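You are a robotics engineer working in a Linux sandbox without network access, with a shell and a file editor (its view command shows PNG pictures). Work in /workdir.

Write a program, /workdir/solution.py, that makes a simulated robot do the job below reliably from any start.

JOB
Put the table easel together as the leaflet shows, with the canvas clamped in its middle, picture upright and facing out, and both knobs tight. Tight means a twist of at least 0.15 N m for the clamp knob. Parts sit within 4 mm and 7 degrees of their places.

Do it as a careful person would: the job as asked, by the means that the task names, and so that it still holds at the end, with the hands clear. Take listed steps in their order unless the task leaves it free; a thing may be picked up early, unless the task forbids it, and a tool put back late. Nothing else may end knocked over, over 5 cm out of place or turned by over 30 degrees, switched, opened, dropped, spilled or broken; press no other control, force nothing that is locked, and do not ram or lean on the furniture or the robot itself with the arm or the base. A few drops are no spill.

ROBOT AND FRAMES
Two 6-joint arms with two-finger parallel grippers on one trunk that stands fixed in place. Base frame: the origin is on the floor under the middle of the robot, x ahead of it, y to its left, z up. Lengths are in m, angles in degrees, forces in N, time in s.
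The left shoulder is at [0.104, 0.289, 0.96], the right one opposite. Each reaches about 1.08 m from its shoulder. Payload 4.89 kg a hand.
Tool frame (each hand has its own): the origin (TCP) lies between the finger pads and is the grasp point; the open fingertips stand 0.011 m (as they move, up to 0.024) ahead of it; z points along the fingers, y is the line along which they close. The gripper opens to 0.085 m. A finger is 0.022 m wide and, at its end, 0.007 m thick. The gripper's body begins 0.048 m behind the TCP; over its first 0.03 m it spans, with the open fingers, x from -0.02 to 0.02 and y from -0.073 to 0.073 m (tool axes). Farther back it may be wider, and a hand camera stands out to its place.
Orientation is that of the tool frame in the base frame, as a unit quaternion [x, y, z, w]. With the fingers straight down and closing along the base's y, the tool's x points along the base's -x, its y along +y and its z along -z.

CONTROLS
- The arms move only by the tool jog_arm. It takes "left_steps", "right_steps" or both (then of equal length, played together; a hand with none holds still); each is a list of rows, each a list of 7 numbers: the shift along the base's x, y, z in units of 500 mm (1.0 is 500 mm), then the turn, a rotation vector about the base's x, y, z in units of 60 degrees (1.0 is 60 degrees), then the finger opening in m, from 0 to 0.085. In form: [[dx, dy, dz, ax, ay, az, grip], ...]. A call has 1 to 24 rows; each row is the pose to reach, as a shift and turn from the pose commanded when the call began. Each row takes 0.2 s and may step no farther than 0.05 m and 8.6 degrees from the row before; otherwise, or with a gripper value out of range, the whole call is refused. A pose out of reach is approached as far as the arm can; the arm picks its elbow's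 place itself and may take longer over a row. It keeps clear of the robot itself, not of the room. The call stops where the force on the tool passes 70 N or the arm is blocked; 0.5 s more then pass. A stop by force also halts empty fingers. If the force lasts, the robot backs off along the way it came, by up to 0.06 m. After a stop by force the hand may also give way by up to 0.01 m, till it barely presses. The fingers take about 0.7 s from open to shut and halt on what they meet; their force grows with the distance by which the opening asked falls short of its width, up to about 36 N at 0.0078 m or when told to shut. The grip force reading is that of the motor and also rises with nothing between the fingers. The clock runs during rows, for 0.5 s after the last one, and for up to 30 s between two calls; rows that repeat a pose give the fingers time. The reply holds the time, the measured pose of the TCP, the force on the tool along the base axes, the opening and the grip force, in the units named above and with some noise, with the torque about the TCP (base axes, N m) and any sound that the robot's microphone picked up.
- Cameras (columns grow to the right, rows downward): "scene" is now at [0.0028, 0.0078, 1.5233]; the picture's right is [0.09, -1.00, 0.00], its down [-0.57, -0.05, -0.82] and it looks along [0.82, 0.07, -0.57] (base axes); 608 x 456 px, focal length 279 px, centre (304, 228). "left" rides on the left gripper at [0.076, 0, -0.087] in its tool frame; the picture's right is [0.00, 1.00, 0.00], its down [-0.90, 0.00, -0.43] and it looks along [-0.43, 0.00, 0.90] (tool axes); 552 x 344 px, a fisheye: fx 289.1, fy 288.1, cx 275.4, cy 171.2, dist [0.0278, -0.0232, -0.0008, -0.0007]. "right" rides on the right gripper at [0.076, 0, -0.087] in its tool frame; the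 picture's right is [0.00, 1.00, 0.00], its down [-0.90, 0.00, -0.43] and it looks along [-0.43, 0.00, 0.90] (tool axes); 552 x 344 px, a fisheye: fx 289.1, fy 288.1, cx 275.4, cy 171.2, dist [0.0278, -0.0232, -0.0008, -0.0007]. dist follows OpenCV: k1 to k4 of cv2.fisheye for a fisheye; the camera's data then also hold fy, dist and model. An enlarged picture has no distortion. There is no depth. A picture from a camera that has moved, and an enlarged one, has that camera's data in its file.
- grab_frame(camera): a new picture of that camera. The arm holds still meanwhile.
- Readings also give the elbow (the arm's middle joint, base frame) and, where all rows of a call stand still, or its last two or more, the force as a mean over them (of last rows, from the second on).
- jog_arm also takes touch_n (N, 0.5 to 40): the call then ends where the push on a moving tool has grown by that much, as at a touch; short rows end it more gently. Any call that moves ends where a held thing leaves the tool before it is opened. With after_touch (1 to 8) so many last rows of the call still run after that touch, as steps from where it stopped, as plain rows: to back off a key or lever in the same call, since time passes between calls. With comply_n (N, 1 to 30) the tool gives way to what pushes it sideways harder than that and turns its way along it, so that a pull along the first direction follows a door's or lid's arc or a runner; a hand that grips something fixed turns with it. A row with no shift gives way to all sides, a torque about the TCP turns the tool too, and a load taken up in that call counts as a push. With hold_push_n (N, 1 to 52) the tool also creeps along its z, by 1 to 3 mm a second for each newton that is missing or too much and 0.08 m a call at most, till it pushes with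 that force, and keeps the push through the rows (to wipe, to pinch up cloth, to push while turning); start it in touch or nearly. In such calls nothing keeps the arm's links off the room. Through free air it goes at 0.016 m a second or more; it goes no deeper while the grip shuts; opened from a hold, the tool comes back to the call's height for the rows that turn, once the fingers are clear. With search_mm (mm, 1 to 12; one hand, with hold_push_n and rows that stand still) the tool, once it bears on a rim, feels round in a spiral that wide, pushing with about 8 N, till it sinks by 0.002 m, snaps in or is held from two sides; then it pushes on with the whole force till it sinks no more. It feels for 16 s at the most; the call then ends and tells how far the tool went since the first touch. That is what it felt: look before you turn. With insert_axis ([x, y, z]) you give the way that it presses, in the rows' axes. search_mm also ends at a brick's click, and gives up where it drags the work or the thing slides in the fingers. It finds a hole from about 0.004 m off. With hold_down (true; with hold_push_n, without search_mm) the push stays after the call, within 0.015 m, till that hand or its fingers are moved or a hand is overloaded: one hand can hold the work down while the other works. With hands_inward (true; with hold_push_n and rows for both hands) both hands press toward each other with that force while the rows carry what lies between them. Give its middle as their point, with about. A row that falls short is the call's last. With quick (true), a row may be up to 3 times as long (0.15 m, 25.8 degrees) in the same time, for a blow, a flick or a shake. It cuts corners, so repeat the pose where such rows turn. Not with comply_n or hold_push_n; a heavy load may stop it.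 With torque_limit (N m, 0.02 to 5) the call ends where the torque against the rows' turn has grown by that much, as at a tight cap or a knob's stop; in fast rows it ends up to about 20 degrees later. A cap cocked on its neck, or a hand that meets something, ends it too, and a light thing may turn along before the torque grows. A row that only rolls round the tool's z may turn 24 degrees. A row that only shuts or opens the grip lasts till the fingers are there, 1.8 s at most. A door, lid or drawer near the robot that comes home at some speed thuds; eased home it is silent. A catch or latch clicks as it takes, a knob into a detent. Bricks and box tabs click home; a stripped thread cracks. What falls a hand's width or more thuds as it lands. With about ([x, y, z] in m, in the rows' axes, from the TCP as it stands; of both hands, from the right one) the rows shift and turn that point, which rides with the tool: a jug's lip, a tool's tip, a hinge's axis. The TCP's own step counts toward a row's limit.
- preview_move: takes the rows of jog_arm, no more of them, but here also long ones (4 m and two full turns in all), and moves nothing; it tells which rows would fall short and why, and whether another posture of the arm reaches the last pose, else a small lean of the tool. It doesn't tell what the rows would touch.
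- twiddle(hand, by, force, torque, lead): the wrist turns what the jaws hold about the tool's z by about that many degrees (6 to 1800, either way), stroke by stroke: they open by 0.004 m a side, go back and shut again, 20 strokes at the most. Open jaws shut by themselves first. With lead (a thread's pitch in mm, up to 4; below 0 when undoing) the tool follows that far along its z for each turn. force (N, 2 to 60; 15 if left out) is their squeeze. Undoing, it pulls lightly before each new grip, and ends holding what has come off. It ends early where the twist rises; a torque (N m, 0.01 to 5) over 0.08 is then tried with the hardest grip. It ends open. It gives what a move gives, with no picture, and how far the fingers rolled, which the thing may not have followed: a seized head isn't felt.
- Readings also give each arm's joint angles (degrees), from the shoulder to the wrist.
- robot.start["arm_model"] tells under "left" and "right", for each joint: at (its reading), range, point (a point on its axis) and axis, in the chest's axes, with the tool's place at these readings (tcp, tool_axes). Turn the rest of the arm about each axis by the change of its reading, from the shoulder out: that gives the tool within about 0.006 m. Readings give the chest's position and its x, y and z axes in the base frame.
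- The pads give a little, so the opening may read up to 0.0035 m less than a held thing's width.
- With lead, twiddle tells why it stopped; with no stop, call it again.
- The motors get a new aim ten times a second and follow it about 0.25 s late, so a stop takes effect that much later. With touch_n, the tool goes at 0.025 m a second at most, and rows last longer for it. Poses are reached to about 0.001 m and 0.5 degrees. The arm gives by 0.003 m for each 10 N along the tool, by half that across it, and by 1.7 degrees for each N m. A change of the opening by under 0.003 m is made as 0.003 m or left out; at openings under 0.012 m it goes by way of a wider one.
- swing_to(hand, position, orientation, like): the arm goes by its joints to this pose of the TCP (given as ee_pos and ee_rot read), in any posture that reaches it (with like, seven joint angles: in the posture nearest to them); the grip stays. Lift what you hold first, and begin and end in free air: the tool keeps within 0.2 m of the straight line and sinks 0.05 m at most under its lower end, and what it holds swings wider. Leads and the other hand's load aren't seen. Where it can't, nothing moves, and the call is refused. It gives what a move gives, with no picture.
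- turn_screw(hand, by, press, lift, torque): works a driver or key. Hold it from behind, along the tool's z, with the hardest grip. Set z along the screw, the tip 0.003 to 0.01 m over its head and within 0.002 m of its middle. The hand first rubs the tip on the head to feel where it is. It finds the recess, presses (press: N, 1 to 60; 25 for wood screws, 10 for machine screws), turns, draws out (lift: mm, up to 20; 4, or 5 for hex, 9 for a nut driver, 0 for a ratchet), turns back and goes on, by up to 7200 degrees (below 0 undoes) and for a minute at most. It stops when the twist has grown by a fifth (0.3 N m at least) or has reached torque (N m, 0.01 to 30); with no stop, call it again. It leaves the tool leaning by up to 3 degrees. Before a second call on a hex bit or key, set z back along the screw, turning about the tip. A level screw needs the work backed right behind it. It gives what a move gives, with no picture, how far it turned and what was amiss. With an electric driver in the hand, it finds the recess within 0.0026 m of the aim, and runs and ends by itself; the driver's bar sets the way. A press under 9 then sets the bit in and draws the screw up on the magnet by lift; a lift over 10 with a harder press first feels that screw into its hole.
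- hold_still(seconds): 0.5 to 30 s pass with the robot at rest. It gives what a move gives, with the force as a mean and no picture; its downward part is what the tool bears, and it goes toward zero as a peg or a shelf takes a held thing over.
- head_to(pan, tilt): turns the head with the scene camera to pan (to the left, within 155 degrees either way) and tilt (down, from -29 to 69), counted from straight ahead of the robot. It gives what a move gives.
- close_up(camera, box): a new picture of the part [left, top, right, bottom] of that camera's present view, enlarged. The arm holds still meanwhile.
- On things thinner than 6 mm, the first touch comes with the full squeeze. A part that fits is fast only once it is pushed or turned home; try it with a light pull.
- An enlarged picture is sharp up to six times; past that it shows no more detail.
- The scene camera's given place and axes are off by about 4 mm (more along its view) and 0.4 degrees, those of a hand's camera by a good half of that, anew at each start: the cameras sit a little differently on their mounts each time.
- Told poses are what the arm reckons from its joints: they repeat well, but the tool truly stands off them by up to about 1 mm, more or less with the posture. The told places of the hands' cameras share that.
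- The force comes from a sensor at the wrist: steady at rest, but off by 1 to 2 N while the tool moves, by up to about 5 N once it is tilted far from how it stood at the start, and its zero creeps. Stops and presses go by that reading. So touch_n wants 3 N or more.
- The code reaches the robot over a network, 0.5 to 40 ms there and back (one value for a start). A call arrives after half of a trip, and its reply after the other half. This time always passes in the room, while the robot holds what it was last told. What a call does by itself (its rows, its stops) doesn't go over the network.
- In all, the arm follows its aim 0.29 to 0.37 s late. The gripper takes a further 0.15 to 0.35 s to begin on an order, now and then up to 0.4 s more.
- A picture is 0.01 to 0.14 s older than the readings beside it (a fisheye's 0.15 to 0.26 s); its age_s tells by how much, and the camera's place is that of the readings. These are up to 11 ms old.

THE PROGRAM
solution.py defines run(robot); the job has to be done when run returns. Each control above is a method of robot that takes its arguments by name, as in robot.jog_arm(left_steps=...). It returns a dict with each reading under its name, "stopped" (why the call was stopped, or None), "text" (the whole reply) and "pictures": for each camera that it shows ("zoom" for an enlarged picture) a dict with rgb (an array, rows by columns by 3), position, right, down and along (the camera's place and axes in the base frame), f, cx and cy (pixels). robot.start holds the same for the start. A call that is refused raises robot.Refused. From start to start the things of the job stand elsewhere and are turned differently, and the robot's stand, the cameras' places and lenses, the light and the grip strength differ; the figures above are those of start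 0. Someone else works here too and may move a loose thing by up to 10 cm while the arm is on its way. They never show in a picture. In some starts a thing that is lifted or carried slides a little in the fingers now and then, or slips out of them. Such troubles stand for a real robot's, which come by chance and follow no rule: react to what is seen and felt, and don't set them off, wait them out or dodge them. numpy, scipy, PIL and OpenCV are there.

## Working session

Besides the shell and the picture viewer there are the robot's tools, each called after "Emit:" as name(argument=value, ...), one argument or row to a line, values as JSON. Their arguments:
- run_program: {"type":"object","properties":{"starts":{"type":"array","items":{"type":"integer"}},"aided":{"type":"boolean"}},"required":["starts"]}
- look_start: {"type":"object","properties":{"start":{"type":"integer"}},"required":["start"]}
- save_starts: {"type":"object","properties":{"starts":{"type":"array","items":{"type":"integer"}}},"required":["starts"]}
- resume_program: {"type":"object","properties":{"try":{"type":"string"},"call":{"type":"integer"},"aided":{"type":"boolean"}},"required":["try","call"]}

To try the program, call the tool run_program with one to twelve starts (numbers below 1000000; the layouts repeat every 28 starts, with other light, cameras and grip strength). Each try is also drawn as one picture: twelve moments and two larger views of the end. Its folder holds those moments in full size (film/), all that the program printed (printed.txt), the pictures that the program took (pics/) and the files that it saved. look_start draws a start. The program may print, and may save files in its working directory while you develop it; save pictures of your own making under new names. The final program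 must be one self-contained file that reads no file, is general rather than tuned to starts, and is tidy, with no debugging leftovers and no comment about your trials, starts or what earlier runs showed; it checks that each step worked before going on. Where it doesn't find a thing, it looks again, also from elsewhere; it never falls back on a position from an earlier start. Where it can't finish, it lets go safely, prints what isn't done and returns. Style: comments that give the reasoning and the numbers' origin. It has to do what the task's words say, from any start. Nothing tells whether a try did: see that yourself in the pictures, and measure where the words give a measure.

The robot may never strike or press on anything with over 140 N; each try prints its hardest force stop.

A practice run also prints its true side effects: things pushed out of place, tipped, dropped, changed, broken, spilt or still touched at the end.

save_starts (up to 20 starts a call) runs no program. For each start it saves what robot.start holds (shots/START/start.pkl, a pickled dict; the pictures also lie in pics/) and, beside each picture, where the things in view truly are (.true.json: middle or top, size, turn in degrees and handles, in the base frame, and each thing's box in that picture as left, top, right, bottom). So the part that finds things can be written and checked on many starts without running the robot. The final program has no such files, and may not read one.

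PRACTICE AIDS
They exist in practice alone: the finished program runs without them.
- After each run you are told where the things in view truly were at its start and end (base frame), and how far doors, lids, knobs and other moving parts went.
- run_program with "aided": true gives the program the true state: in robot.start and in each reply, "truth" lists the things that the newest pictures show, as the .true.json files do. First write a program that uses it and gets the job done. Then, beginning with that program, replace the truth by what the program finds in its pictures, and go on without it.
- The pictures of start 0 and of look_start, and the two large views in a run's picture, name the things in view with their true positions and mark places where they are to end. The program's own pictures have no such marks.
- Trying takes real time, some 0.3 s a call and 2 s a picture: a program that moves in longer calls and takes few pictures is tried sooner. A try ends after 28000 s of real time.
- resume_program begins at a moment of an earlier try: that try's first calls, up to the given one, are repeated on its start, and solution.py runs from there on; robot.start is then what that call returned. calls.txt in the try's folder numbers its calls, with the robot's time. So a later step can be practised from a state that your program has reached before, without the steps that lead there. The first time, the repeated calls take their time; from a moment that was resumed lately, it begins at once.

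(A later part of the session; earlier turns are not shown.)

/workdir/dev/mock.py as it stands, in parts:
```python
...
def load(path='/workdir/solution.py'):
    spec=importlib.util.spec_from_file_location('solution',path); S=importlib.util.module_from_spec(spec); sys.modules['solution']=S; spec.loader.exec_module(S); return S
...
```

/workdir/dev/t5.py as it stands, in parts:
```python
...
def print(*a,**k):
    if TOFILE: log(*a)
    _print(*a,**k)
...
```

```bash
cd /workdir/dev; cat dbg.py t3.py t5.py t7.py q9.py mock.py m1.py build.py ed.py pr.sh
```

```text
# ---- development only ----
import time as _time, pickle as _pickle
from PIL import Image as _Image
np.set_printoptions(suppress=True, precision=2, linewidth=200)
_n=[0]; _rig=[None]; SAVE=True; TOFILE=__name__!='solution'
def log(*a):
    r=_rig[0]
    line=f"[{r.reading['time'] if r else 0:.0f}s c{getattr(r,'calls',0)}] "+' '.join(map(str,a))
    if TOFILE: open('log.txt','a').write(line+'\n')
    else: print(line,flush=True)
def rel(T,B=None):
    B=_rig[0].board.place if B is None else B
    D=inv(B)@T; return f"{(D[:3,3]*1000).round(2)} r{Rotation.from_matrix(D[:3,:3]).as_rotvec(degrees=True).round(2)}"
def overlay(view,things,world):
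    im=np.ascontiguousarray((255*(view.rgb/255)**0.8).astype(np.uint8))
    for t in things:
        p,_=t.kind.shape.edges(apply(inv(t.place),view.place[:3,3])); p=apply(t.place,p)[::2]
        for u in view.project(p[view.shows(p,world)])[0]: im[int(round(u[1])),int(round(u[0]))]=(0,255,0) if not t.hand else (0,255,255)
    return im
_fit=fit
def fit(views,things,world,doubts):
    _fit(views,things,world,doubts)
    if SAVE:
        for v in views:
            if not hasattr(v,'tag'): v.tag='x'
            _Image.fromarray(overlay(v,things,world)).save(f'v{v.tag}.jpg',quality=92)
_snap=Rig.snap
def snap(self,camera,points):
    v=_snap(self,camera,points); _n[0]+=1; v.tag=f'{_n[0]:03d}_{camera}_c{self.calls}'; return v
Rig.snap=snap
class _Robot:
    def __init__(s,robot,rig): s._r=robot; s._rig=rig; s.start=robot.start; s.Refused=robot.Refused
    def __getattr__(s,name):
        f=getattr(s._r,name)
        def g(**kw):
            t=_time.time(); r=f(**kw); s._rig.calls+=1; s._rig.spent[name]=s._rig.spent.get(name,0)+_time.time()-t
            if 'truth' in r:
                s._rig.truth=r['truth']; s._rig.truths.append(r['truth'])
            if r.get('stopped'): log('STOP',name,r['stopped'][:160])
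            for k in r:
                if 'sound' in k or 'hear' in k: log('SOUND',k,r[k])
            return r
        return g
_init=Rig.__init__
def init(self,robot):
    self.calls=0; self.spent={}; self.truths=[]; self.truth=robot.start.get('truth',[]); _rig[0]=self; _init(self,_Robot(robot,self))
Rig.__init__=init
def save_state(rig,name='state.pkl'):
    st=dict(board=rig.board.place,correction=rig.correction,mount=rig.mount,head=rig.head,opening=rig.opening,aim=rig.aim,calls=rig.calls,
        lenses={c:{k:(v if k!='rgb' else np.zeros(v.shape,np.uint8)) for k,v in l.items()} for c,l in rig.lenses.items()},
        things=[(t.kind.name,t.place,t.hand,None if not t.hand else (t.grasp.tool,t.kind.pinches.index(t.grasp.pinch)),0) for t in rig.things])
    _pickle.dump(st,open(name,'wb')); log('saved',name)
def load_state(robot,path):
    st=_pickle.load(open(path,'rb')); robot.start['pictures']=st['lenses']; rig=Rig(robot); rig.searching=False
    for k in('correction','mount','head','opening','aim','calls'): setattr(rig,k,st[k])
    rig.board.place=st['board']; K={k.name:k for k in(BASE,UPRIGHT,PEG,LEDGE,CANVAS,CLAMP,RAIL,KNOB,CUP)}
    for n,p,h,g,f in st['things']:
        t=Thing(K[n],p); t.hand=h; pass
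        if h: t.grasp=Grasp(t.kind.pinches[g[1]],g[0])
        rig.things.append(t)
    rig.easel=rig.things[:1]
    return rig
def mark_seated(rig,kinds):
    rig.easel=rig.things[:1]; out=[]; u=globals()['usable']; globals()['usable']=lambda *a:{'left':[Grasp(CANVAS.pinches[0],np.eye(4))]}
    for seat in seats(rig):
        out.append(seat)
        if seat.part.kind in kinds: seat.part.seat=seat; rig.easel.append(seat.part)
    globals()['usable']=u
    return out
def record(rig,name,views,extra=None):
    if not SAVE: return
    st=dict(reading={k:v for k,v in rig.reading.items() if k not in('pictures','truth')},board=rig.board.place,extra=extra,
        things=[(t.kind.name,t.place,t.hand,None if not t.hand else (t.grasp.tool,t.kind.pinches.index(t.grasp.pinch)),0) for t in rig.things],
        views=[dict({k:v for k,v in vars(w).items() if k not in('rgb','tones')},png=cv2.imencode('.png',w.rgb.astype(np.uint8))[1]) for w in views])
    _pickle.dump(st,open(f'r{views[0].tag[:3]}_{name}.pkl','wb'))
def replay(path):
    import glob,os
    st=_pickle.load(open(path,'rb')); pics=sorted(glob.glob(os.path.dirname(path)+'/pics/*_zoom.png'))
    rig=Rig.__new__(Rig); _rig[0]=rig; rig.reading=st['reading']; rig.board=Thing(BOARD,st['board']); rig.room=Thing(ROOM); rig.things=[]
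    K={k.name:k for k in(BASE,UPRIGHT,PEG,LEDGE,CANVAS,CLAMP,RAIL,KNOB,CUP)}
    for n,p,h,g,f in st['things']:
        t=Thing(K[n],p); t.hand=h; pass
        if h: t.grasp=Grasp(t.kind.pinches[g[1]],g[0])
        rig.things.append(t)
    views=[]
    for d in st['views']:
        P=d['place']; v=View(d['camera'],dict(rgb=cv2.imdecode(d['png'],1),position=P[:3,3],right=P[:3,0],down=P[:3,1],along=P[:3,2],f=d['focal'],cx=d['centre'][0]+.5,cy=d['centre'][1]+.5),np.eye(4),d['robot_balls']); v.tag=d['tag']; views.append(v)
    return rig,views,st['extra']
_fit2=fit
def fit(views,things,world,doubts):
    if SAVE and hasattr(views[0],'tag') and not hasattr(views[0],'recorded'):
        views[0].recorded=True; record(_rig[0],things[0].kind.name.replace(' ','_'),views,[_rig[0].things.index(t) for t in things if t in _rig[0].things])
    _fit2(views,things,world,doubts)
def loose_from_truth(rig, truth):
    out={}
    for t in truth:
        k={'canvas clamp':CLAMP,'clamp knob':KNOB,'rinsing cup':CUP}.get(t['name'])
        if k: out.setdefault(k,[]).append(t)
    return out
def wrap(name,after):
    f=globals()[name]
    def g(*a,**k):
        t=_time.process_time(); r=f(*a,**k); after(r,_time.process_time()-t,*a); return r
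    globals()[name]=g
_cur=[None]
def where(seat):
    p=seat.part; h=p.hand; rig=_rig[0]
    return f"{rel(p.place,seat.place())} F{rig.force(h)@seat.place()[:3,:3] if h else ''} T{np.array(rig.reading[h+'_ft_torque'])@seat.place()[:3,:3] if h else ''}"
wrap('usable',lambda r,t,rig,seat:(_cur.__setitem__(0,seat),log('== usable',seat.part.kind.name,{h:[float(round(g.cost,2)) for g in r[h][::len(seat.part.kind.twins)]][:8] for h in r},f'{t:.1f}s')))
wrap('choose_pick',lambda r,t,rig,part,w:log('pick',r and (r[2],round(r[0].pinch.width,3),rel(r[0].tool,np.eye(4)),r[1],'skew',round(gap(r[0].tool,r[0].entry)[1]),'passes',len(r[3])),f'{t:.1f}s'))
wrap('take',lambda r,t,rig,hand,part,g:log('take',r,hand,rig.reading[hand+'_grip_width'],rig.reading[hand+'_grasp_force'],rel(part.grasp.tool,g.tool) if r else ''))
wrap('see_held',lambda r,t,rig,part,views,*a:log('see_held',round(r,2),[tuple(np.round(support([v],[part],rig.seen()),2).tolist()) for v in views],'grasp',rel(part.grasp.tool,np.eye(4))))
wrap('see_lying',lambda r,t,rig,hand,part,*a:log('see_lying',r,rel(part.place)))
wrap('look_at_joint',lambda r,t,rig,seat:log('  joint',where(seat),[rel(m.place,rig.things[0].place@BLOCK) for m in seat.mates if m.kind is UPRIGHT]))
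wrap('carry',lambda r,t,*a:log('  carry',where(_cur[0])))
wrap('slide',lambda r,t,*a:log('  slide',where(_cur[0])))
wrap('feel_in',lambda r,t,*a:log('  feel',where(_cur[0]),[l for l in _rig[0].reading['text'].split('\n') if not l.startswith(('left_','right_','chest','head','time'))]))
wrap('hand_over',lambda r,t,rig,part,g,place:log('handed to',part.hand,rel(place)))
_play=Rig.play
def play(self,hand,poses,**o):
    r=_play(self,hand,poses,**o)
    for l in self.reading['text'].split('\n'):
        if any(w in l for w in('leant','sound','heard','click','thud','crack','touch')) and 'first touch' not in l: log('NOTE',l)
    return r
Rig.play=play
def from_truth(name,centre,yaw,tilt):
    k={'canvas clamp':CLAMP,'clamp knob':KNOB,'rinsing cup':CUP}[name]
    return Thing(k,pose(centre)@turn(Z,yaw+90)@turn(Y,tilt)@pose(-k.middle))
wrap('spot_in',lambda r,t,rig,kind,views:log('spot_in',kind.name,len(views),None if r is None else rel(r),f'{t:.0f}s'))
wrap('best_fit',lambda r,t,views,part,w,places,mm:log('   best_fit',part.kind.name,len(views),len(places),mm,round(r,2),rel(part.place)))
wrap('confirm',lambda r,t,rig,part,*a:log('confirm',part.kind.name,r))
wrap('look_at_seat',lambda r,t,rig,seat,h:log('seat',rel(seat.part.place,seat.place()),seat.is_home()))
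_print=print
def print(*a,**k):
    if TOFILE: log(*a)
    _print(*a,**k)
wrap('sweep',lambda r,t,*a:log('  sweep',r))
wrap('height_on_stud',lambda r,t,rig,seat,h:log('  on stud',round(r,2)))
_tw=[0]
def _sw(r,t,rig,hand,axis,deg,mm):
    if deg<0: _tw[0]=(round(deg),np.dot(rig.reading[hand+'_ft_torque'],axis[:3,2]),axis,rig.force(hand))
wrap('swing',_sw)
_sf=Rig.set_fingers
def set_fingers(self,hand,o):
    _sf(self,hand,o)
    if _tw[0] and o>0:
        d,t,axis,F=_tw[0]; log('  stroke',d,round(t-np.dot(self.reading[hand+'_ft_torque'],axis[:3,2]),2),((F-self.force(hand))@axis[:3,:3]).round(1)); _tw[0]=0
Rig.set_fingers=set_fingers
_k=[0]
def _pi(r,t,rig,seat):
    log('DONE',seat.part.kind.name,f'cpu {t:.0f}')
    if SAVE: save_state(rig,f'state{_k[0]}.pkl')
    _k[0]+=1
wrap('put_in',_pi)
wrap('survey',lambda r,t,rig:save_state(rig))
wrap('set_down',lambda r,t,rig,p:log('set_down',rel(p.place)))
def setup7(robot):
    rig=load_state(robot,'/workdir/runs/021_start58/state7.pkl'); rig.aim={h:rig.tool(h) for h in SIDE}; rig.opening={h:rig.width(h) for h in SIDE}
    ss=mark_seated(rig,(UPRIGHT,PEG,LEDGE,CANVAS,CLAMP,RAIL)); seat=ss[8]; _cur[0]=seat; square_up(rig); seat.part.place=seat.at(-0.15)
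    return rig,ss,seat
def measure(rig,ss,tag):
    pegs=[s.part for s in ss[2:4]]; ledge=ss[4].part; ups=[s.part for s in ss[:2]]; base=rig.things[0]
    view=rig.snap('right',np.vstack([cube(p.middle(),32) for p in pegs]))
    things=[base,*ups,ledge,*pegs]; keep=[(t,t.place) for t in rig.things]
    ds=[Doubt([view],0.5,0.1),play_of(rig,base),*[play_of(rig,u) for u in ups],Doubt([ledge],1,(0.5,3,0.5)),*[Doubt([p],(0.3,0.3,3),(0.7,2,.01),p.place) for p in pegs]]
    fit([view],things,rig.seen(),ds)
    tr=[np.round(np.array(t['centre'])*1000,1).tolist() for t in rig.truth if t['name']=='ledge peg']
    log('M',tag,[rel(s.part.place,s.place()) for s in ss[2:5]],np.round(support([view],pegs,rig.seen()),2),'base',rel(base.place),tr)
    for t,p in keep: t.place=p

def run(robot):
    rig,ss,seat=setup7(robot); hand='left'; knob=seat.part; axis=seat.place()
    grasp=seat.grasps[2]; low,high=-75,55
    pegtools=[s.place()@frame((0,0,PEG_HEAD*MM),leaning(105),Y)@pose((0.011,0,-fingertip(0))) for s in ss[2:4]]; A=ss[2].place()[:3,:3]@np.diag([-1,1,-1])
    def off(T,d): return moved(T,A[:,2]*d*MM)
    log([solve_arm(hand,T).round(0) for T in pegtools],[rig.solids(but=[s.part for s in ss[2:4]]).clearance(placed_balls(T,hand_balls(0))) for T in pegtools])
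    avoid=np.vstack([rig.body(hand,solve_arm(hand,T)) for T in [axis@turn(Z,a)@grasp.tool for a in range(low,high+1,10)]+pegtools])
    rig.watch('right',np.vstack([apply(s.place(),[(0,0,.003),(0,0,.018),(-.006,0,.01)]) for s in ss[2:4]]),(0.3,0.9,0.1),avoid=avoid)
    measure(rig,ss,'start')
    opening=grasp.pinch.width+LET_GO; height=6.65
    def come():
        rig.set_fingers(hand,opening)
        rig.travel(hand,axis@shift(z=height)@grasp.tool@shift(z=-40)); rig.glide(hand,axis@shift(z=height)@grasp.tool,5)
    come()
    rig.set_fingers(hand,0); measure(rig,ss,'shut')
    for k in range(2): rig.rest(30); measure(rig,ss,'held 30 s')
    open_and_leave(rig,hand); rig.set_fingers(hand,0)
    for k,T in enumerate(pegtools):
        rig.travel(hand,off(T,-25)); rig.glide(hand,off(T,-8),5); F0=rig.force(hand); out=[]
        if k==0:
            for d in np.arange(-7,4,0.7):
                rig.line(hand,off(T,d),1); f=(rig.force(hand)-F0)@A; out.append((round((rig.tool(hand)-T)[:3,3]@A[:,2]*1000,1),f.round(1).tolist()))
                if f[2]<-6: break
            log(out)
        else:
            rig.line(hand,off(T,4),0.7,touch_n=5); log((rig.tool(hand)-T)[:3,3]@A*1000,(rig.force(hand)-F0)@A)
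        measure(rig,ss,'pressed'); rig.snap(hand,cube(ss[2+k].part.middle(),40))
        rig.glide(hand,off(T,-25)); measure(rig,ss,'left')
    come(); yaw=0
    for k in range(6):
        swing(rig,hand,axis,high-yaw,0)
        rig.set_fingers(hand,0)
        swing(rig,hand,axis,low-high,(low-high)/360); yaw=low
        rig.set_fingers(hand,opening); measure(rig,ss,'open')
from mock import *
from PIL import Image
S=load(); S.SAVE=False
for path in sys.argv[1:]:
    rig,views,idx=S.replay('/workdir/runs/'+path)
    part,up,rail=[rig.things[i] for i in idx]
    seat=[s for s in S.mark_seated(rig,(S.UPRIGHT,S.RAIL)) if s.part is part][0]
    S.views_of=lambda *a:(views,[S.Doubt([v],.5,.1) for v in views])
    S.look_at_joint(rig,seat)
    print([[tuple(np.round(S.support([v],[t],rig.seen()),2).tolist()) for t in (part,up)] for v in views])
    for i,v in enumerate(views[:2]): Image.fromarray(S.overlay(v,[part,up,rail],rig.seen())).save(f'/workdir/pics/o{i}.png')
ims=[]
for v in views[:2]:
    im=S.overlay(v,[part,up],rig.seen()); c=v.project(S.apply(up.place,(0,0,.3)))[0].astype(int); r=int(v.focal*.026/v.project(S.apply(up.place,(0,0,.3)))[1])
    im=np.pad(im,((300,300),(300,300),(0,0)))[c[1]+300-r:c[1]+300+r,c[0]+300-r:c[0]+300+r]
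    ims.append(S.cv2.resize(im,(700,700),interpolation=S.cv2.INTER_CUBIC))
Image.fromarray(np.hstack(ims)).save('/workdir/pics/m.png')
"""kinematic stand-in for the robot: plans only"""
import sys,pickle,json,time,numpy as np,traceback,importlib.util
def load(path='/workdir/solution.py'):
    spec=importlib.util.spec_from_file_location('solution',path); S=importlib.util.module_from_spec(spec); sys.modules['solution']=S; spec.loader.exec_module(S); return S
from scipy.spatial.transform import Rotation
class Mock:
    class Refused(Exception): pass
    def __init__(s,S,start):
        s.S=S; s.start=pickle.load(open(f'/workdir/shots/{start}/start.pkl','rb')); s.r={k:v for k,v in s.start.items() if k not in('pictures',)}
        s.T={h:S.pose(s.r[h+'_ee_pos'],Rotation.from_quat(s.r[h+'_ee_rot']).as_matrix()) for h in S.SIDE}; s.w={h:0.0 for h in S.SIDE}; s.rig=None; s.worst=(1,None); s.r['text']=''
    def jog_arm(s,left_steps=None,right_steps=None,**o):
        S=s.S; r=dict(s.r); r['stopped']=None
        for h,rows in(('left',left_steps),('right',right_steps)):
            if rows is None: continue
            assert 1<=len(rows)<=24
            T0=s.T[h]; P=T0
            for row in rows:
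                T=S.pose(T0[:3,3]+np.array(row[:3])*0.5,Rotation.from_rotvec(np.array(row[3:6])*60,degrees=True).as_matrix()@T0[:3,:3])
                d,a=S.gap(P,T)
                if d>0.05 or a>8.6: raise s.Refused(f'row {d} {a}')
                q=S.solve_arm(h,T)
                if np.isnan(q).any(): S.log('MOCK out of range',h,S.rel(T))
                else:
                    r[h+'_joint angles']=np.insert(q,2,0).tolist()
                    if s.rig and s.rig.board.place is not None:
                        links=S.arm_at(h,q)[1]; c=min(s.rig.solids().clearance(links),S.ball_clearance(np.vstack([links,S.placed_balls(T,S.hand_balls(s.rig.width(h)))]),s.rig.body(S.OTHER[h],load=False)))
                        if c<0: S.log('MOCK clash',h,round(c*1000,1))
                P=T; r['time']+=max(0.2,d/0.025 if 'touch_n' in o else 0)
            s.T[h]=T; r[h+'_ee_pos']=T[:3,3].tolist(); r[h+'_ee_rot']=Rotation.from_matrix(T[:3,:3]).as_quat().tolist()
            r[h+'_grip_width']=rows[-1][6] if rows[-1][6]>0 else s.w[h]
        r['time']+=0.5; s.r=r; return r
    def hold_still(s,seconds): return s.r
    def head_to(s,**k): return s.r
def setup(S,start):
    m=Mock(S,start); rig=S.Rig(m); m.rig=rig
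    tr=json.load(open(f'/workdir/shots/{start}/pics/000_scene.true.json'))
    return m,rig,tr
def stub(S,m):
    class V: place=np.eye(4)
    def snap(self,camera,points):
        v=S.View.__new__(S.View); v.place=np.eye(4); return v
    S.Rig.snap=snap; S.fit=lambda *a:None; S.support=lambda *a:(1.0,100)
    if not hasattr(S,'_take0'): S._take0=S.take
    def take(rig,hand,part,grasp):
        m.w[hand]=grasp.pinch.width; return S._take0(rig,hand,part,grasp)
    S.take=take
    if not hasattr(S,'_slide0'): S._slide0=S.slide
    S.slide=lambda rig,seat,mm,*a: S._slide0(rig,seat,min(mm,seat.height()),*a)
    S.height_on_stud=lambda *a:0
    if not hasattr(S,'_swing0'): S._swing0=S.swing
    def swing(rig,hand,axis,deg,mm):
        m.w[hand]=S.KNOB.pinches[0].width; S._swing0(rig,hand,axis,deg,mm)
        m.turned=getattr(m,'turned',0)+max(0,-deg)
        if deg<0 and m.turned>2200: rig.reading=dict(rig.reading,**{hand+'_ft_torque':[0,0,.4]})
    S.swing=swing
    if not hasattr(S,'_leave0'): S._leave0=S.open_and_leave
    def leave(rig,hand): m.turned=0; S._leave0(rig,hand)
    S.open_and_leave=leave
from mock import *
S=load(); L=json.load(open('layouts.json')); S.SAVE=False
quiet='-v' not in sys.argv
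first=int(([a[2:] for a in sys.argv if a.startswith('-f')]+[0])[0])
for start in [int(a) for a in sys.argv[1:] if a[0]!='-']:
    m,rig,_=setup(S,start); stub(S,m); rig.searching=False; t=time.process_time()
    lg=S.log
    if quiet: S.log=lambda *a: lg(*a) if 'MOCK' in str(a[0]) else None
    for hand in S.SIDE: rig.glide(hand, S.frame((0.47, S.SIDE[hand] * 0.5, 1.08), -S.Z, S.Y), 42)
    B=S.pose((*L[str(start)]['board'],.742)); rig.board.place=B; rig.things=[S.Thing(k,B@at) for k,at in S.PRESENTED]; rig.easel=rig.things[:1]
    loose=[S.from_truth(*x) for x in L[str(start)]['loose']]
    for k,n,spots in((S.CLAMP,1,[S.shift(-30,-230,7)]),(S.KNOB,2,[S.shift(-120,-150),S.shift(140,-170)]),(S.CUP,1,[S.shift(-120,-380)])):
        have=[t for t in loose if t.kind is k]; rig.things+=(have+[S.Thing(k,B@s) for s in spots])[:n]
    try:
        for i,seat in enumerate(S.seats(rig)):
            if i<first: seat.part.place=seat.place(); seat.part.seat=seat; rig.easel.append(seat.part); continue
            t1=time.process_time(); S.put_in(rig,seat)
            if time.process_time()-t1>20: lg('slow',seat.part.kind.name,time.process_time()-t1)
        lg('OK',start,f'cpu {time.process_time()-t:.0f}')
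    except Exception as e:
        lg('FAIL',start,seat.part.kind.name,repr(e)); 
        if not quiet or not isinstance(e,S.Setback): traceback.print_exc()
    S.log=lg
import sys,glob
parts=sorted(glob.glob('/workdir/dev/s[0-9]*_*.py'))+['/workdir/dev/'+f for f in sys.argv[1:]]
open('/workdir/solution.py','w').write(''.join(open(p).read() for p in parts))
def sub(f,a,b,n=1):
    s=open(f).read(); assert a in s,(f,a); open(f,'w').write(s.replace(a,b,n))
def cut(f,a,b,new):
    s=open(f).read(); i=s.index(a); j=s.index(b,i) if b else len(s); open(f,'w').write(s[:i]+new+s[j:])
#!/bin/bash
# print a run's log: pr.sh RUNPREFIX [width]
for d in /workdir/runs/$1*; do echo $d
sed 's/np.float64//g; s/  */ /g; s/\[ /[/g; s/stopped in row/row/; s/: the force on the tool changed by as much as was asked.*/ touch/' $d/log.txt | cut -c1-${2:-200}; done
```

```bash
cd /workdir/dev; for s in 58 60 68; do echo == $s; ./pr.sh 021_start$s 160 | grep -E "stroke|on stud|sweep|DONE knob|Setback|STOP.*left the tool" | awk '/stroke/{t+=-$4; printf "%d:%s ", t, $5; next} /DONE/{t=0} {print ""; print}' | grep -v '^$' | cut -c1-260 | tail -42; done
```

```text
== 58
[339s c152] Setback: the peg didn't go in.
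[363s c164] Setback: the peg didn't go in.
[907s c431] Setback: the knob didn't go in.
[938s c445] sweep [-65, 55]
55:0.02 
[944s c448] sweep [-45, 40]
[944s c448] sweep [-65, 55]
[944s c448] sweep [-75, 55]
185:0.02 315:0.01 445:0.06 575:0.05 705:0.02 
[1012s c476] on stud 4.8
835:0.01 965:0.03 1095:0.01 1225:0.01 1355:0.02 1485:0.03 
[1076s c501] on stud 2.2
1615:0.05 1745:0.02 1875:0.02 2005:0.04 2135:0.05 2200:0.2 
[1136s c526] on stud 0.32
2218:0.39 2236:0.44 
[1149s c538] DONE knob cpu 9
[1279s c598] Setback: the knob didn't go in.
[1303s c610] Setback: the knob didn't go in.
[1326s c622] Setback: the knob didn't go in.
[1424s c667] Setback: the knob didn't go in.
[1459s c685] sweep [-55, 40]
55:0.01 
[1464s c688] sweep [-60, 40]
[1464s c688] sweep [-85, 60]
[1464s c688] sweep [-85, 65]
200:-0.01 345:0.01 490:0.07 635:0.01 780:0.06 
[1535s c716] on stud 4.86
925:0.01 1070:-0.01 1215:0.03 1360:0.02 1505:-0.0 1650:0.04 
[1604s c741] on stud 2.66
1795:0.05 1940:-0.0 2085:0.05 2230:0.16 
[1652s c759] STOP jog_arm row 15 (left hand): the held thing left the tool; the commanded pose is now the measured one
2230:stroke 
[1673s c767] sweep [-60, 40]
[1673s c767] sweep [-85, 60]
[1673s c767] sweep [-85, 65]
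2275:0.2 2293:0.33 
[1702s c785] DONE knob cpu 30
== 60
895:0.09 1035:0.01 1175:-0.03 1315:-0.01 1455:0.05 1595:-0.04 
[1407s c629] on stud 2.03
1735:-0.01 1875:-0.01 2015:0.08 2155:0.06 2295:0.32 2321:0.07 
[1468s c654] on stud 0.78
2339:0.02 2369:0.09 2387:0.09 2405:0.12 2423:0.04 2441:0.08 
[1504s c679] on stud 0.77
2459:0.05 2486:0.03 2504:0.02 2522:0.09 2540:0.07 2558:-0.01 
[1538s c704] on stud 0.79
2576:0.06 2608:0.14 2626:0.07 2644:-0.01 2662:0.08 2680:0.08 
[1572s c729] on stud 0.79
2698:0.03 2730:0.08 2748:0.12 2766:0.05 2784:0.11 2802:0.1 
[1606s c754] on stud 0.79
2820:0.13 2853:0.06 2871:0.1 2889:0.09 2907:0.09 2925:0.02 
[1641s c779] on stud 0.79
2943:0.13 2977:0.12 2995:0.13 3013:0.08 3031:0.01 3049:0.18 
[1678s c804] on stud 0.81
3067:0.08 3107:0.38 3125:0.15 3143:0.05 3161:0.12 3179:0.09 
[1712s c829] on stud 0.78
3197:0.17 3224:0.03 3242:0.08 3260:0.01 3278:0.08 3296:0.16 
[1746s c854] on stud 0.82
3314:0.07 3358:0.35 3376:0.16 3394:0.18 3412:0.14 
[1778s c878] Setback: a knob didn't get tight on the rail.
[1792s c884] sweep [-55, 40]
[1792s c884] sweep [-80, 60]
[1792s c884] sweep [-75, 60]
[1809s c892] STOP jog_arm row 17 (left hand): the held thing left the tool; the commanded pose is now the measured one
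3412:stroke 
[1832s c900] sweep [-55, 40]
[1832s c900] sweep [-80, 60]
[1832s c900] sweep [-75, 60]
[1848s c908] STOP jog_arm row 17 (left hand): the held thing left the tool; the commanded pose is now the measured one
3412:stroke 
[1871s c916] sweep [-55, 40]
[1871s c916] sweep [-80, 60]
[1871s c916] sweep [-75, 60]
3552:0.35 3692:0.37 
[1908s c934] Setback: a knob didn't get tight on the rail.
[1924s c940] sweep [-60, 40]
[1924s c940] sweep [-80, 60]
[1924s c940] sweep [-75, 60]
3832:0.32 3972:0.32 
[1963s c958] DONE knob cpu 18
== 68
[356s c159] Setback: the peg didn't go in.
[382s c172] Setback: the peg didn't go in.
[938s c434] Setback: the left hand didn't get the knob.
[969s c448] Setback: the left hand didn't get the knob.
[1003s c465] Setback: the left hand didn't get the knob.
[1108s c516] sweep [-45, 30]
45:0.02 
[1114s c519] sweep [-45, 30]
[1114s c519] sweep [-65, 30]
[1114s c519] sweep [-65, 20]
140:0.07 235:0.03 330:0.03 425:0.06 520:0.0 
[1170s c546] on stud 5.59
615:-0.01 710:0.01 805:0.1 900:-0.0 995:0.01 1090:0.01 
[1226s c571] on stud 4.0
1185:0.0 1280:0.02 1375:0.1 1470:0.06 1565:0.04 1660:0.02 
[1281s c596] on stud 2.5
1755:0.02 1850:0.01 1945:-0.03 2040:0.05 2135:0.06 2230:0.53 
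[1337s c621] on stud 1.15
2324:0.65 
[1347s c629] DONE knob cpu 23
[1385s c649] Setback: the right hand didn't get the knob.
[1495s c696] sweep [-60, 35]
55:0.02 
[1501s c699] sweep [-65, 40]
[1501s c699] sweep [-75, 45]
[1501s c699] sweep [-65, 40]
175:0.0 295:0.0 415:0.0 535:-0.01 655:0.03 
[1566s c727] on stud 5.31
775:0.03 895:0.06 1015:0.02 1135:0.03 1255:0.04 1375:0.04 
[1629s c752] on stud 3.33
1495:-0.0 1615:0.08 1735:0.05 1855:0.04 1975:-0.02 2095:0.05 
[1692s c777] on stud 1.28
2215:0.25 2335:0.42 
[1712s c789] DONE knob cpu 15
```

```bash
cd /workdir/dev; python3 - <<'E'
import json
L=json.load(open('layouts.json'))
import numpy as np
for k in range(28):
    l=L[str(k)]; b=np.array([*l['board'],.742])
    print(k,l['board'],[(n.split()[-1],((np.array(c)-b)*1000).round().astype(int).tolist(),round(y),round(t)) for n,c,y,t in l['loose']])
E
ls /workdir/runs/021_start58/r1*knob* | head -30
```

```text
0 [0.785, 0.201] [('clamp', [-31, -335, 11], -106, 0), ('cup', [-48, -193, 21], -155, 0), ('knob', [-148, -304, 8], 14, 0)]
1 [0.835, 0.151] [('clamp', [-23, -224, 8], -106, 9), ('knob', [-153, -154, 8], -21, 0), ('knob', [-122, -381, 8], -108, 0)]
2 [0.785, 0.201] [('clamp', [-16, -284, 8], -90, 9), ('cup', [50, -256, 21], -163, 0), ('knob', [-90, -150, 8], 75, 0)]
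3 [0.835, 0.151] [('clamp', [-80, -341, 8], -178, 9), ('cup', [-139, -234, 21], -81, 0), ('knob', [-53, -280, 8], 76, 0)]
4 [0.835, 0.201] [('clamp', [8, -219, 11], -85, 0), ('cup', [-130, -389, 21], -34, 0), ('knob', [35, -363, 8], 62, 0), ('knob', [-29, -407, 8], -167, 0)]
5 [0.785, 0.151] [('cup', [-16, -385, 21], 58, 0), ('knob', [14, -203, 8], -15, 0), ('knob', [-154, -219, 8], 165, 0)]
6 [0.835, 0.101] [('clamp', [170, -234, 3], -93, 26), ('cup', [-46, -157, 21], 94, 0), ('knob', [-60, -226, 8], 30, 0), ('knob', [-151, -244, 8], -19, 0)]
7 [0.885, 0.151] [('clamp', [58, -329, 8], -86, 9), ('cup', [-115, -250, 21], 38, 0), ('knob', [-37, -309, 8], 81, 0), ('knob', [-155, -175, 8], 42, 0)]
8 [0.835, 0.101] [('clamp', [5, -342, 11], 81, 9), ('cup', [-70, -302, 21], -134, 0), ('knob', [-50, -200, 8], 132, 0), ('knob', [-172, -172, -1], -2, 42)]
9 [0.785, 0.101] [('clamp', [23, -242, 11], 104, 0), ('cup', [-1, -374, 21], 111, 0), ('knob', [-66, -158, 8], 7, 0), ('knob', [-63, -392, 8], 156, 0)]
10 [0.835, 0.101] [('clamp', [-41, -358, 8], -38, 9), ('cup', [-59, -248, 21], 6, 0), ('knob', [-64, -166, 8], -35, 0), ('knob', [-133, -255, 8], 87, 0)]
11 [0.785, 0.101] [('cup', [-128, -395, 21], -20, 0), ('knob', [18, -154, 8], -36, 0), ('knob', [-118, -281, 8], -74, 0)]
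12 [0.885, 0.151] [('clamp', [-89, -254, 8], -176, 9), ('cup', [-98, -378, 21], -116, 0), ('knob', [12, -338, 8], -5, 0), ('knob', [64, -271, 8], -138, 0)]
13 [0.885, 0.201] [('clamp', [-36, -348, 8], -95, 9), ('cup', [-155, -346, 21], -161, 0), ('knob', [-16, -204, 8], 103, 0)]
14 [0.785, 0.151] [('clamp', [45, -271, 11], 91, 0), ('cup', [208, -176, 8], -84, 90), ('knob', [-51, -396, 8], 27, 0), ('knob', [-103, -406, 8], -45, 0)]
15 [0.785, 0.151] [('clamp', [-38, -304, 8], 94, 9), ('cup', [-124, -379, 21], 127, 0), ('knob', [-122, -312, 8], 142, 0), ('knob', [173, -231, 1], 50, 90)]
16 [0.835, 0.201] [('clamp', [-60, -229, 8], -94, 9), ('cup', [-142, -295, 21], 16, 0), ('knob', [116, -150, 8], 34, 0), ('knob', [-12, -389, 8], -102, 0)]
17 [0.785, 0.101] [('clamp', [55, -320, 8], 88, 9), ('cup', [-57, -337, 21], 19, 0), ('knob', [-122, -321, 8], -96, 0)]
18 [0.885, 0.101] [('clamp', [-35, -226, 8], -138, 9), ('cup', [-116, -392, 21], 63, 0), ('knob', [75, -147, 8], -110, 0), ('knob', [-62, -333, 8], -15, 0)]
19 [0.835, 0.101] [('clamp', [15, -186, 11], -129, 0), ('cup', [-123, -395, 21], 69, 0), ('knob', [-114, -284, 8], -78, 0)]
20 [0.835, 0.101] [('clamp', [1, -270, 11], -90, 0), ('cup', [-111, -178, 21], 25, 0), ('knob', [-83, -252, 8], -123, 0), ('knob', [-174, -369, 1], 88, 90)]
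21 [0.785, 0.101] [('clamp', [1, -270, 11], -90, 0), ('cup', [-138, -335, 21], 10, 0), ('knob', [-21, -153, 8], 73, 0)]
22 [0.835, 0.151] [('clamp', [0, -178, 8], 42, 9), ('cup', [-107, -386, 21], -45, 0), ('knob', [8, -388, 8], -34, 0), ('knob', [-106, -258, 8], -65, 0)]
23 [0.785, 0.101] [('clamp', [-26, -233, 11], -64, 0), ('cup', [64, -188, 21], -178, 0), ('knob', [-124, -334, 8], 39, 0), ('knob', [-151, -184, 8], -13, 0)]
24 [0.785, 0.101] [('clamp', [-2, -218, 11], 161, 0), ('cup', [59, -370, 21], 116, 0), ('knob', [182, -199, -4], 133, 0), ('knob', [-171, -285, -2], 8, 23)]
25 [0.785, 0.101] [('clamp', [25, -163, 8], -179, 9), ('cup', [180, -263, 14], -35, 22), ('knob', [-85, -331, 8], -12, 0), ('knob', [-63, -234, 8], -107, 0)]
26 [0.835, 0.201] [('clamp', [191, -248, 3], -98, 17), ('cup', [-64, -306, 21], -132, 0), ('knob', [-154, -325, 8], -171, 0), ('knob', [-134, -399, 8], -24, 0)]
27 [0.835, 0.101] [('clamp', [-63, -166, 8], -165, 9), ('knob', [-74, -369, 8], -85, 0), ('knob', [58, -199, 8], -37, 0)]
/workdir/runs/021_start58/r108_knob.pkl
/workdir/runs/021_start58/r109_knob.pkl
/workdir/runs/021_start58/r112_knob.pkl
/workdir/runs/021_start58/r121_knob.pkl
/workdir/runs/021_start58/r122_knob.pkl
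/workdir/runs/021_start58/r124_knob.pkl
/workdir/runs/021_start58/r126_knob.pkl
/workdir/runs/021_start58/r128_knob.pkl
/workdir/runs/021_start58/r131_knob.pkl
/workdir/runs/021_start58/r134_knob.pkl
/workdir/runs/021_start58/r137_knob.pkl
/workdir/runs/021_start58/r139_knob.pkl
/workdir/runs/021_start58/r140_knob.pkl
/workdir/runs/021_start58/r143_knob.pkl
/workdir/runs/021_start58/r146_knob.pkl
/workdir/runs/021_start58/r151_knob.pkl
```

```bash
cd /workdir/runs; ls; ls 021_start58 | grep -v -E '^(r|v)[0-9]' ; cat 021_start58/printed.txt | tail -30; ls 021_start56 | grep -E 'state'; ls 021_start65 | grep state
```

```text
001_start0
004_start0
005_start0
006_start18
007_start18
008_start18
009_start18
010_start18
011_start18
012_start18
013_start18
014_start11
014_start14
014_start15
014_start24
014_start25
014_start27
014_start5
014_start6
015_start18
016_start18
017_start0
017_start1
017_start15
018_start0
019_start0
020_start0
021_start56
021_start58
021_start59
021_start60
021_start65
021_start68
022_start58
023_start58
024_start58
025_start58
calls.txt
film
film.png
log.txt
pics
printed.txt
solution.py
state.pkl
state0.pkl
state1.pkl
state10.pkl
state2.pkl
state3.pkl
state4.pkl
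state5.pkl
state6.pkl
state7.pkl
state8.pkl
state9.pkl
Setback: the peg didn't go in.
Setback: the peg didn't go in.
Setback: the knob didn't go in.
Setback: the knob didn't go in.
Setback: the knob didn't go in.
Setback: the knob didn't go in.
Setback: the knob didn't go in.
Setback: a stroke at a knob was stopped.
The easel is put together, and both knobs are tight.
state.pkl
state0.pkl
state1.pkl
state2.pkl
state3.pkl
state4.pkl
state5.pkl
state6.pkl
state7.pkl
state8.pkl
state.pkl
state0.pkl
state1.pkl
state2.pkl
state3.pkl
state4.pkl
state5.pkl
```

```bash
cd /workdir/dev; for s in 56 65; do ./pr.sh 021_start$s 170 | grep -E "confirm|best_fit|spot_in|Setback|DONE|Not fin" | tail -48; done
```

```text
[125s c52] confirm knob True
[197s c82] DONE upright cpu 5
[264s c116] DONE upright cpu 6
[322s c146] DONE peg cpu 5
[382s c176] DONE peg cpu 6
[544s c245] DONE ledge cpu 27
[600s c277] DONE canvas cpu 6
[730s c338] DONE clamp cpu 17
[857s c400] DONE top rail cpu 13
[1114s c505] Setback: a stroke at a knob was stopped.
[1134s c514] best_fit knob 2 1 2 0.82 [95.13 -57.53 308.67] r[0.12 10.46 -0.51]
[1134s c514] confirm knob True
[1150s c520] Setback: a stroke at a knob was stopped.
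[1169s c528] best_fit knob 2 1 2 0.82 [95.38 -58.68 308.82] r[0.39 10.34 -0.54]
[1169s c528] confirm knob True
[1189s c536] Setback: a stroke at a knob was stopped.
[1208s c545] best_fit knob 2 1 2 0.83 [94.55 -57.04 308.68] r[0.36 10.54 -0.53]
[1208s c545] confirm knob True
[1225s c551] Setback: a stroke at a knob was stopped.
[1243s c559] best_fit knob 2 1 2 0.84 [95.2 -58.67 308.31] r[0.38 10.63 -0.54]
[1243s c559] confirm knob True
[1278s c577] DONE knob cpu 14
[1278s c577] Setback: no grasp for the knob.
[1299s c584] best_fit knob 2 1 2 0.82 [180.89 -272.83 5.88] r[32.3 176.92 0.42]
[1299s c584] confirm knob True
[1299s c584] Setback: no grasp for the knob.
[1321s c591] best_fit knob 2 1 2 0.77 [181.07 -273.56 4.44] r[32.2 176.38 0.48]
[1321s c591] confirm knob True
[1321s c591] Setback: no grasp for the knob.
[1342s c598] best_fit knob 2 1 2 0.86 [181.21 -273.36 4.85] r[32.3 176.9 0.17]
[1342s c598] confirm knob True
[1342s c598] Setback: no grasp for the knob.
[1364s c605] best_fit knob 2 1 2 0.85 [181.24 -273.37 5.07] r[32.33 177.06 0.07]
[1364s c605] confirm knob True
[1364s c605] Setback: no grasp for the knob.
[1385s c612] best_fit knob 2 1 2 0.84 [181.13 -273.4 5.1 ] r[32.28 176.78 0.43]
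[1385s c612] confirm knob True
[1385s c612] Setback: no grasp for the knob.
[1408s c619] best_fit knob 2 1 2 0.79 [181.13 -273.43 4.96] r[32.21 176.42 0.54]
[1408s c619] confirm knob True
[1408s c619] Setback: no grasp for the knob.
[1429s c626] best_fit knob 2 1 2 0.8 [181.22 -273.54 4.99] r[32.23 176.54 0.63]
[1429s c626] confirm knob True
[1429s c626] Setback: no grasp for the knob.
[1450s c633] best_fit knob 2 1 2 0.88 [181.12 -273.23 4.87] r[-32.33 -177.06 -0.19]
[1450s c633] confirm knob True
[1450s c633] Setback: no grasp for the knob.
[1450s c633] Not finished: the knob couldn't be put in. Still to be fitted: cup, knob.
[77s c35] confirm clamp True
[77s c35] best_fit cup 4 3 2 0.68 [-1.35 -374.29 -0.05] r[0.63 0.34 141.01]
[77s c35] spot_in cup 4 [-1.35 -374.29 -0.05] r[0.63 0.34 141.01] 4s
[89s c39] best_fit cup 2 1 2 0.78 [-1.09 -374.12 0.04] r[-0.43 0.35 141.01]
[89s c39] best_fit cup 2 2 2 0.78 [-1.09 -374.12 0.04] r[-0.44 0.35 141.01]
[89s c39] confirm cup True
[89s c39] best_fit knob 4 1 2 0.75 [-66.84 -157.57 0.42] r[1.07 2.1 18.29]
[89s c39] spot_in knob 4 [-66.84 -157.57 0.42] r[1.07 2.1 18.29] 4s
[100s c43] best_fit knob 2 1 2 0.84 [-66.26 -157.74 -0.11] r[0.19 0.11 18.29]
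[100s c43] best_fit knob 2 2 2 0.85 [-66.25 -157.73 -0.11] r[0.2 0.08 18.29]
[100s c43] confirm knob True
[100s c43] best_fit knob 4 3 2 0.7 [-63.52 -391.71 0.37] r[2.14 0.31 79.06]
[100s c43] spot_in knob 4 [-63.52 -391.71 0.37] r[2.14 0.31 79.06] 4s
[114s c48] best_fit knob 2 1 2 0.82 [-63.23 -392.16 -0.04] r[-0.39 -0.12 79.07]
[114s c48] best_fit knob 2 2 2 0.81 [-63.23 -392.16 -0.04] r[-0.41 -0.12 79.07]
[114s c48] confirm knob True
[170s c74] DONE upright cpu 3
[229s c107] DONE upright cpu 6
[282s c137] DONE peg cpu 4
[337s c167] DONE peg cpu 5
[499s c236] DONE ledge cpu 29
[556s c267] DONE canvas cpu 7
[556s c267] Setback: no grasp for the clamp.
[583s c274] best_fit clamp 2 1 2 0.8 [15.08 -243.86 6.69] r[0.59 0.03 -166.43]
[583s c274] confirm clamp True
[583s c274] Setback: no grasp for the clamp.
[604s c280] best_fit clamp 2 1 2 0.79 [15.34 -243.72 6.36] r[0.81 0.12 -166.42]
[604s c280] confirm clamp True
[604s c280] Setback: no grasp for the clamp.
[622s c286] best_fit clamp 2 1 2 0.82 [15.31 -243.91 6.4 ] r[1.29 0.18 -166.46]
[622s c286] confirm clamp True
[622s c286] Setback: no grasp for the clamp.
[643s c292] best_fit clamp 2 1 2 0.81 [15.22 -243.69 6.6 ] r[1.22 0.24 -166.41]
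[643s c292] confirm clamp True
[643s c292] Setback: no grasp for the clamp.
[666s c298] best_fit clamp 2 1 2 0.77 [15.11 -243.57 6.91] r[0.36 0.36 -166.31]
[666s c298] confirm clamp True
[666s c298] Setback: no grasp for the clamp.
[687s c304] best_fit clamp 2 1 2 0.8 [14.93 -243.78 6.77] r[0.75 -0.01 -166.46]
[687s c304] confirm clamp True
[687s c304] Setback: no grasp for the clamp.
[708s c310] best_fit clamp 2 1 2 0.8 [15.12 -243.72 6.68] r[0.69 0.05 -166.37]
[708s c310] confirm clamp True
[708s c310] Setback: no grasp for the clamp.
[726s c316] best_fit clamp 2 1 2 0.83 [15.23 -243.72 6.41] r[1.5 0.32 -166.4 ]
[726s c316] confirm clamp True
[726s c316] Setback: no grasp for the clamp.
[726s c316] Not finished: the clamp couldn't be put in. Still to be fitted: top rail, clamp, cup, knob, knob.
```

```bash
cd /workdir/dev; ./pr.sh 021_start56 200 | awk '/DONE top rail/{p=1} p' | grep -vE "carry|NOTE" | sed -n '1,110p' | cut -c1-170 | tail -75
```

```text
[1052s c481] stroke -130 0.01 [0.3 0.8 2.6]
[1062s c485] stroke -130 0.01 [0.2 0.6 -0.1]
[1073s c489] stroke -130 0.06 [-0. 0.4 0.1]
[1084s c493] stroke -130 0.01 [0.1 0. 0.9]
[1094s c497] stroke -130 0.0 [0.7 0.4 0.1]
[1105s c501] stroke -130 0.29 [-0.8 -2. -0.6]
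[1109s c503] on stud 1.56
[1110s c505] STOP jog_arm row 15 (left hand): the held thing left the tool; the commanded pose is now the measured one
[1114s c505] Setback: a stroke at a knob was stopped.
[1134s c514] best_fit knob 2 1 2 0.82 [95.13 -57.53 308.67] r[0.12 10.46 -0.51]
[1134s c514] confirm knob True
[1134s c514] sweep [-45, 40]
[1134s c514] sweep [-65, 55]
[1134s c514] sweep [-75, 55]
[1146s c520] STOP jog_arm row 15 (left hand): the held thing left the tool; the commanded pose is now the measured one
[1150s c520] Setback: a stroke at a knob was stopped.
[1169s c528] best_fit knob 2 1 2 0.82 [95.38 -58.68 308.82] r[0.39 10.34 -0.54]
[1169s c528] confirm knob True
[1169s c528] sweep [-45, 40]
[1169s c528] sweep [-65, 55]
[1169s c528] sweep [-75, 55]
[1184s c536] STOP jog_arm row 15 (left hand): the held thing left the tool; the commanded pose is now the measured one
[1189s c536] Setback: a stroke at a knob was stopped.
[1208s c545] best_fit knob 2 1 2 0.83 [94.55 -57.04 308.68] r[0.36 10.54 -0.53]
[1208s c545] confirm knob True
[1208s c545] sweep [-45, 40]
[1208s c545] sweep [-65, 55]
[1208s c545] sweep [-75, 55]
[1221s c551] STOP jog_arm row 15 (left hand): the held thing left the tool; the commanded pose is now the measured one
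[1225s c551] Setback: a stroke at a knob was stopped.
[1243s c559] best_fit knob 2 1 2 0.84 [95.2 -58.67 308.31] r[0.38 10.63 -0.54]
[1243s c559] confirm knob True
[1243s c559] sweep [-45, 40]
[1243s c559] sweep [-65, 55]
[1243s c559] sweep [-75, 55]
[1264s c568] stroke -130 0.33 [-2.6 -2.3 0.9]
[1274s c572] stroke -130 0.37 [-2.3 -2.3 0.2]
[1278s c577] seat [0.11 -0.05 0.59] r[-0.11 -0.03 2.25] True
[1278s c577] DONE knob cpu 14
[1278s c577] saved state8.pkl
[1278s c577] == usable knob {'left': [0.08, 0.2, 0.35], 'right': []} 0.0s
[1278s c577] Setback: no grasp for the knob.
[1299s c584] best_fit knob 2 1 2 0.82 [180.89 -272.83 5.88] r[32.3 176.92 0.42]
[1299s c584] confirm knob True
[1299s c584] == usable knob {'left': [0.08, 0.2, 0.35], 'right': []} 0.0s
[1299s c584] Setback: no grasp for the knob.
[1321s c591] best_fit knob 2 1 2 0.77 [181.07 -273.56 4.44] r[32.2 176.38 0.48]
[1321s c591] confirm knob True
[1321s c591] == usable knob {'left': [0.08, 0.2, 0.35], 'right': []} 0.0s
[1321s c591] Setback: no grasp for the knob.
[1342s c598] best_fit knob 2 1 2 0.86 [181.21 -273.36 4.85] r[32.3 176.9 0.17]
[1342s c598] confirm knob True
[1342s c598] == usable knob {'left': [0.08, 0.2, 0.35], 'right': []} 0.0s
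[1342s c598] Setback: no grasp for the knob.
[1364s c605] best_fit knob 2 1 2 0.85 [181.24 -273.37 5.07] r[32.33 177.06 0.07]
[1364s c605] confirm knob True
[1364s c605] == usable knob {'left': [0.08, 0.2, 0.35], 'right': []} 0.0s
[1364s c605] Setback: no grasp for the knob.
[1385s c612] best_fit knob 2 1 2 0.84 [181.13 -273.4 5.1 ] r[32.28 176.78 0.43]
[1385s c612] confirm knob True
[1385s c612] == usable knob {'left': [0.08, 0.2, 0.35], 'right': []} 0.0s
[1385s c612] Setback: no grasp for the knob.
[1408s c619] best_fit knob 2 1 2 0.79 [181.13 -273.43 4.96] r[32.21 176.42 0.54]
[1408s c619] confirm knob True
[1408s c619] == usable knob {'left': [0.08, 0.2, 0.35], 'right': []} 0.0s
[1408s c619] Setback: no grasp for the knob.
[1429s c626] best_fit knob 2 1 2 0.8 [181.22 -273.54 4.99] r[32.23 176.54 0.63]
[1429s c626] confirm knob True
[1429s c626] == usable knob {'left': [0.08, 0.2, 0.35], 'right': []} 0.0s
[1429s c626] Setback: no grasp for the knob.
[1450s c633] best_fit knob 2 1 2 0.88 [181.12 -273.23 4.87] r[-32.33 -177.06 -0.19]
[1450s c633] confirm knob True
[1450s c633] == usable knob {'left': [0.08, 0.2, 0.35], 'right': []} 0.0s
[1450s c633] Setback: no grasp for the knob.
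[1450s c633] Not finished: the knob couldn't be put in. Still to be fitted: cup, knob.
```

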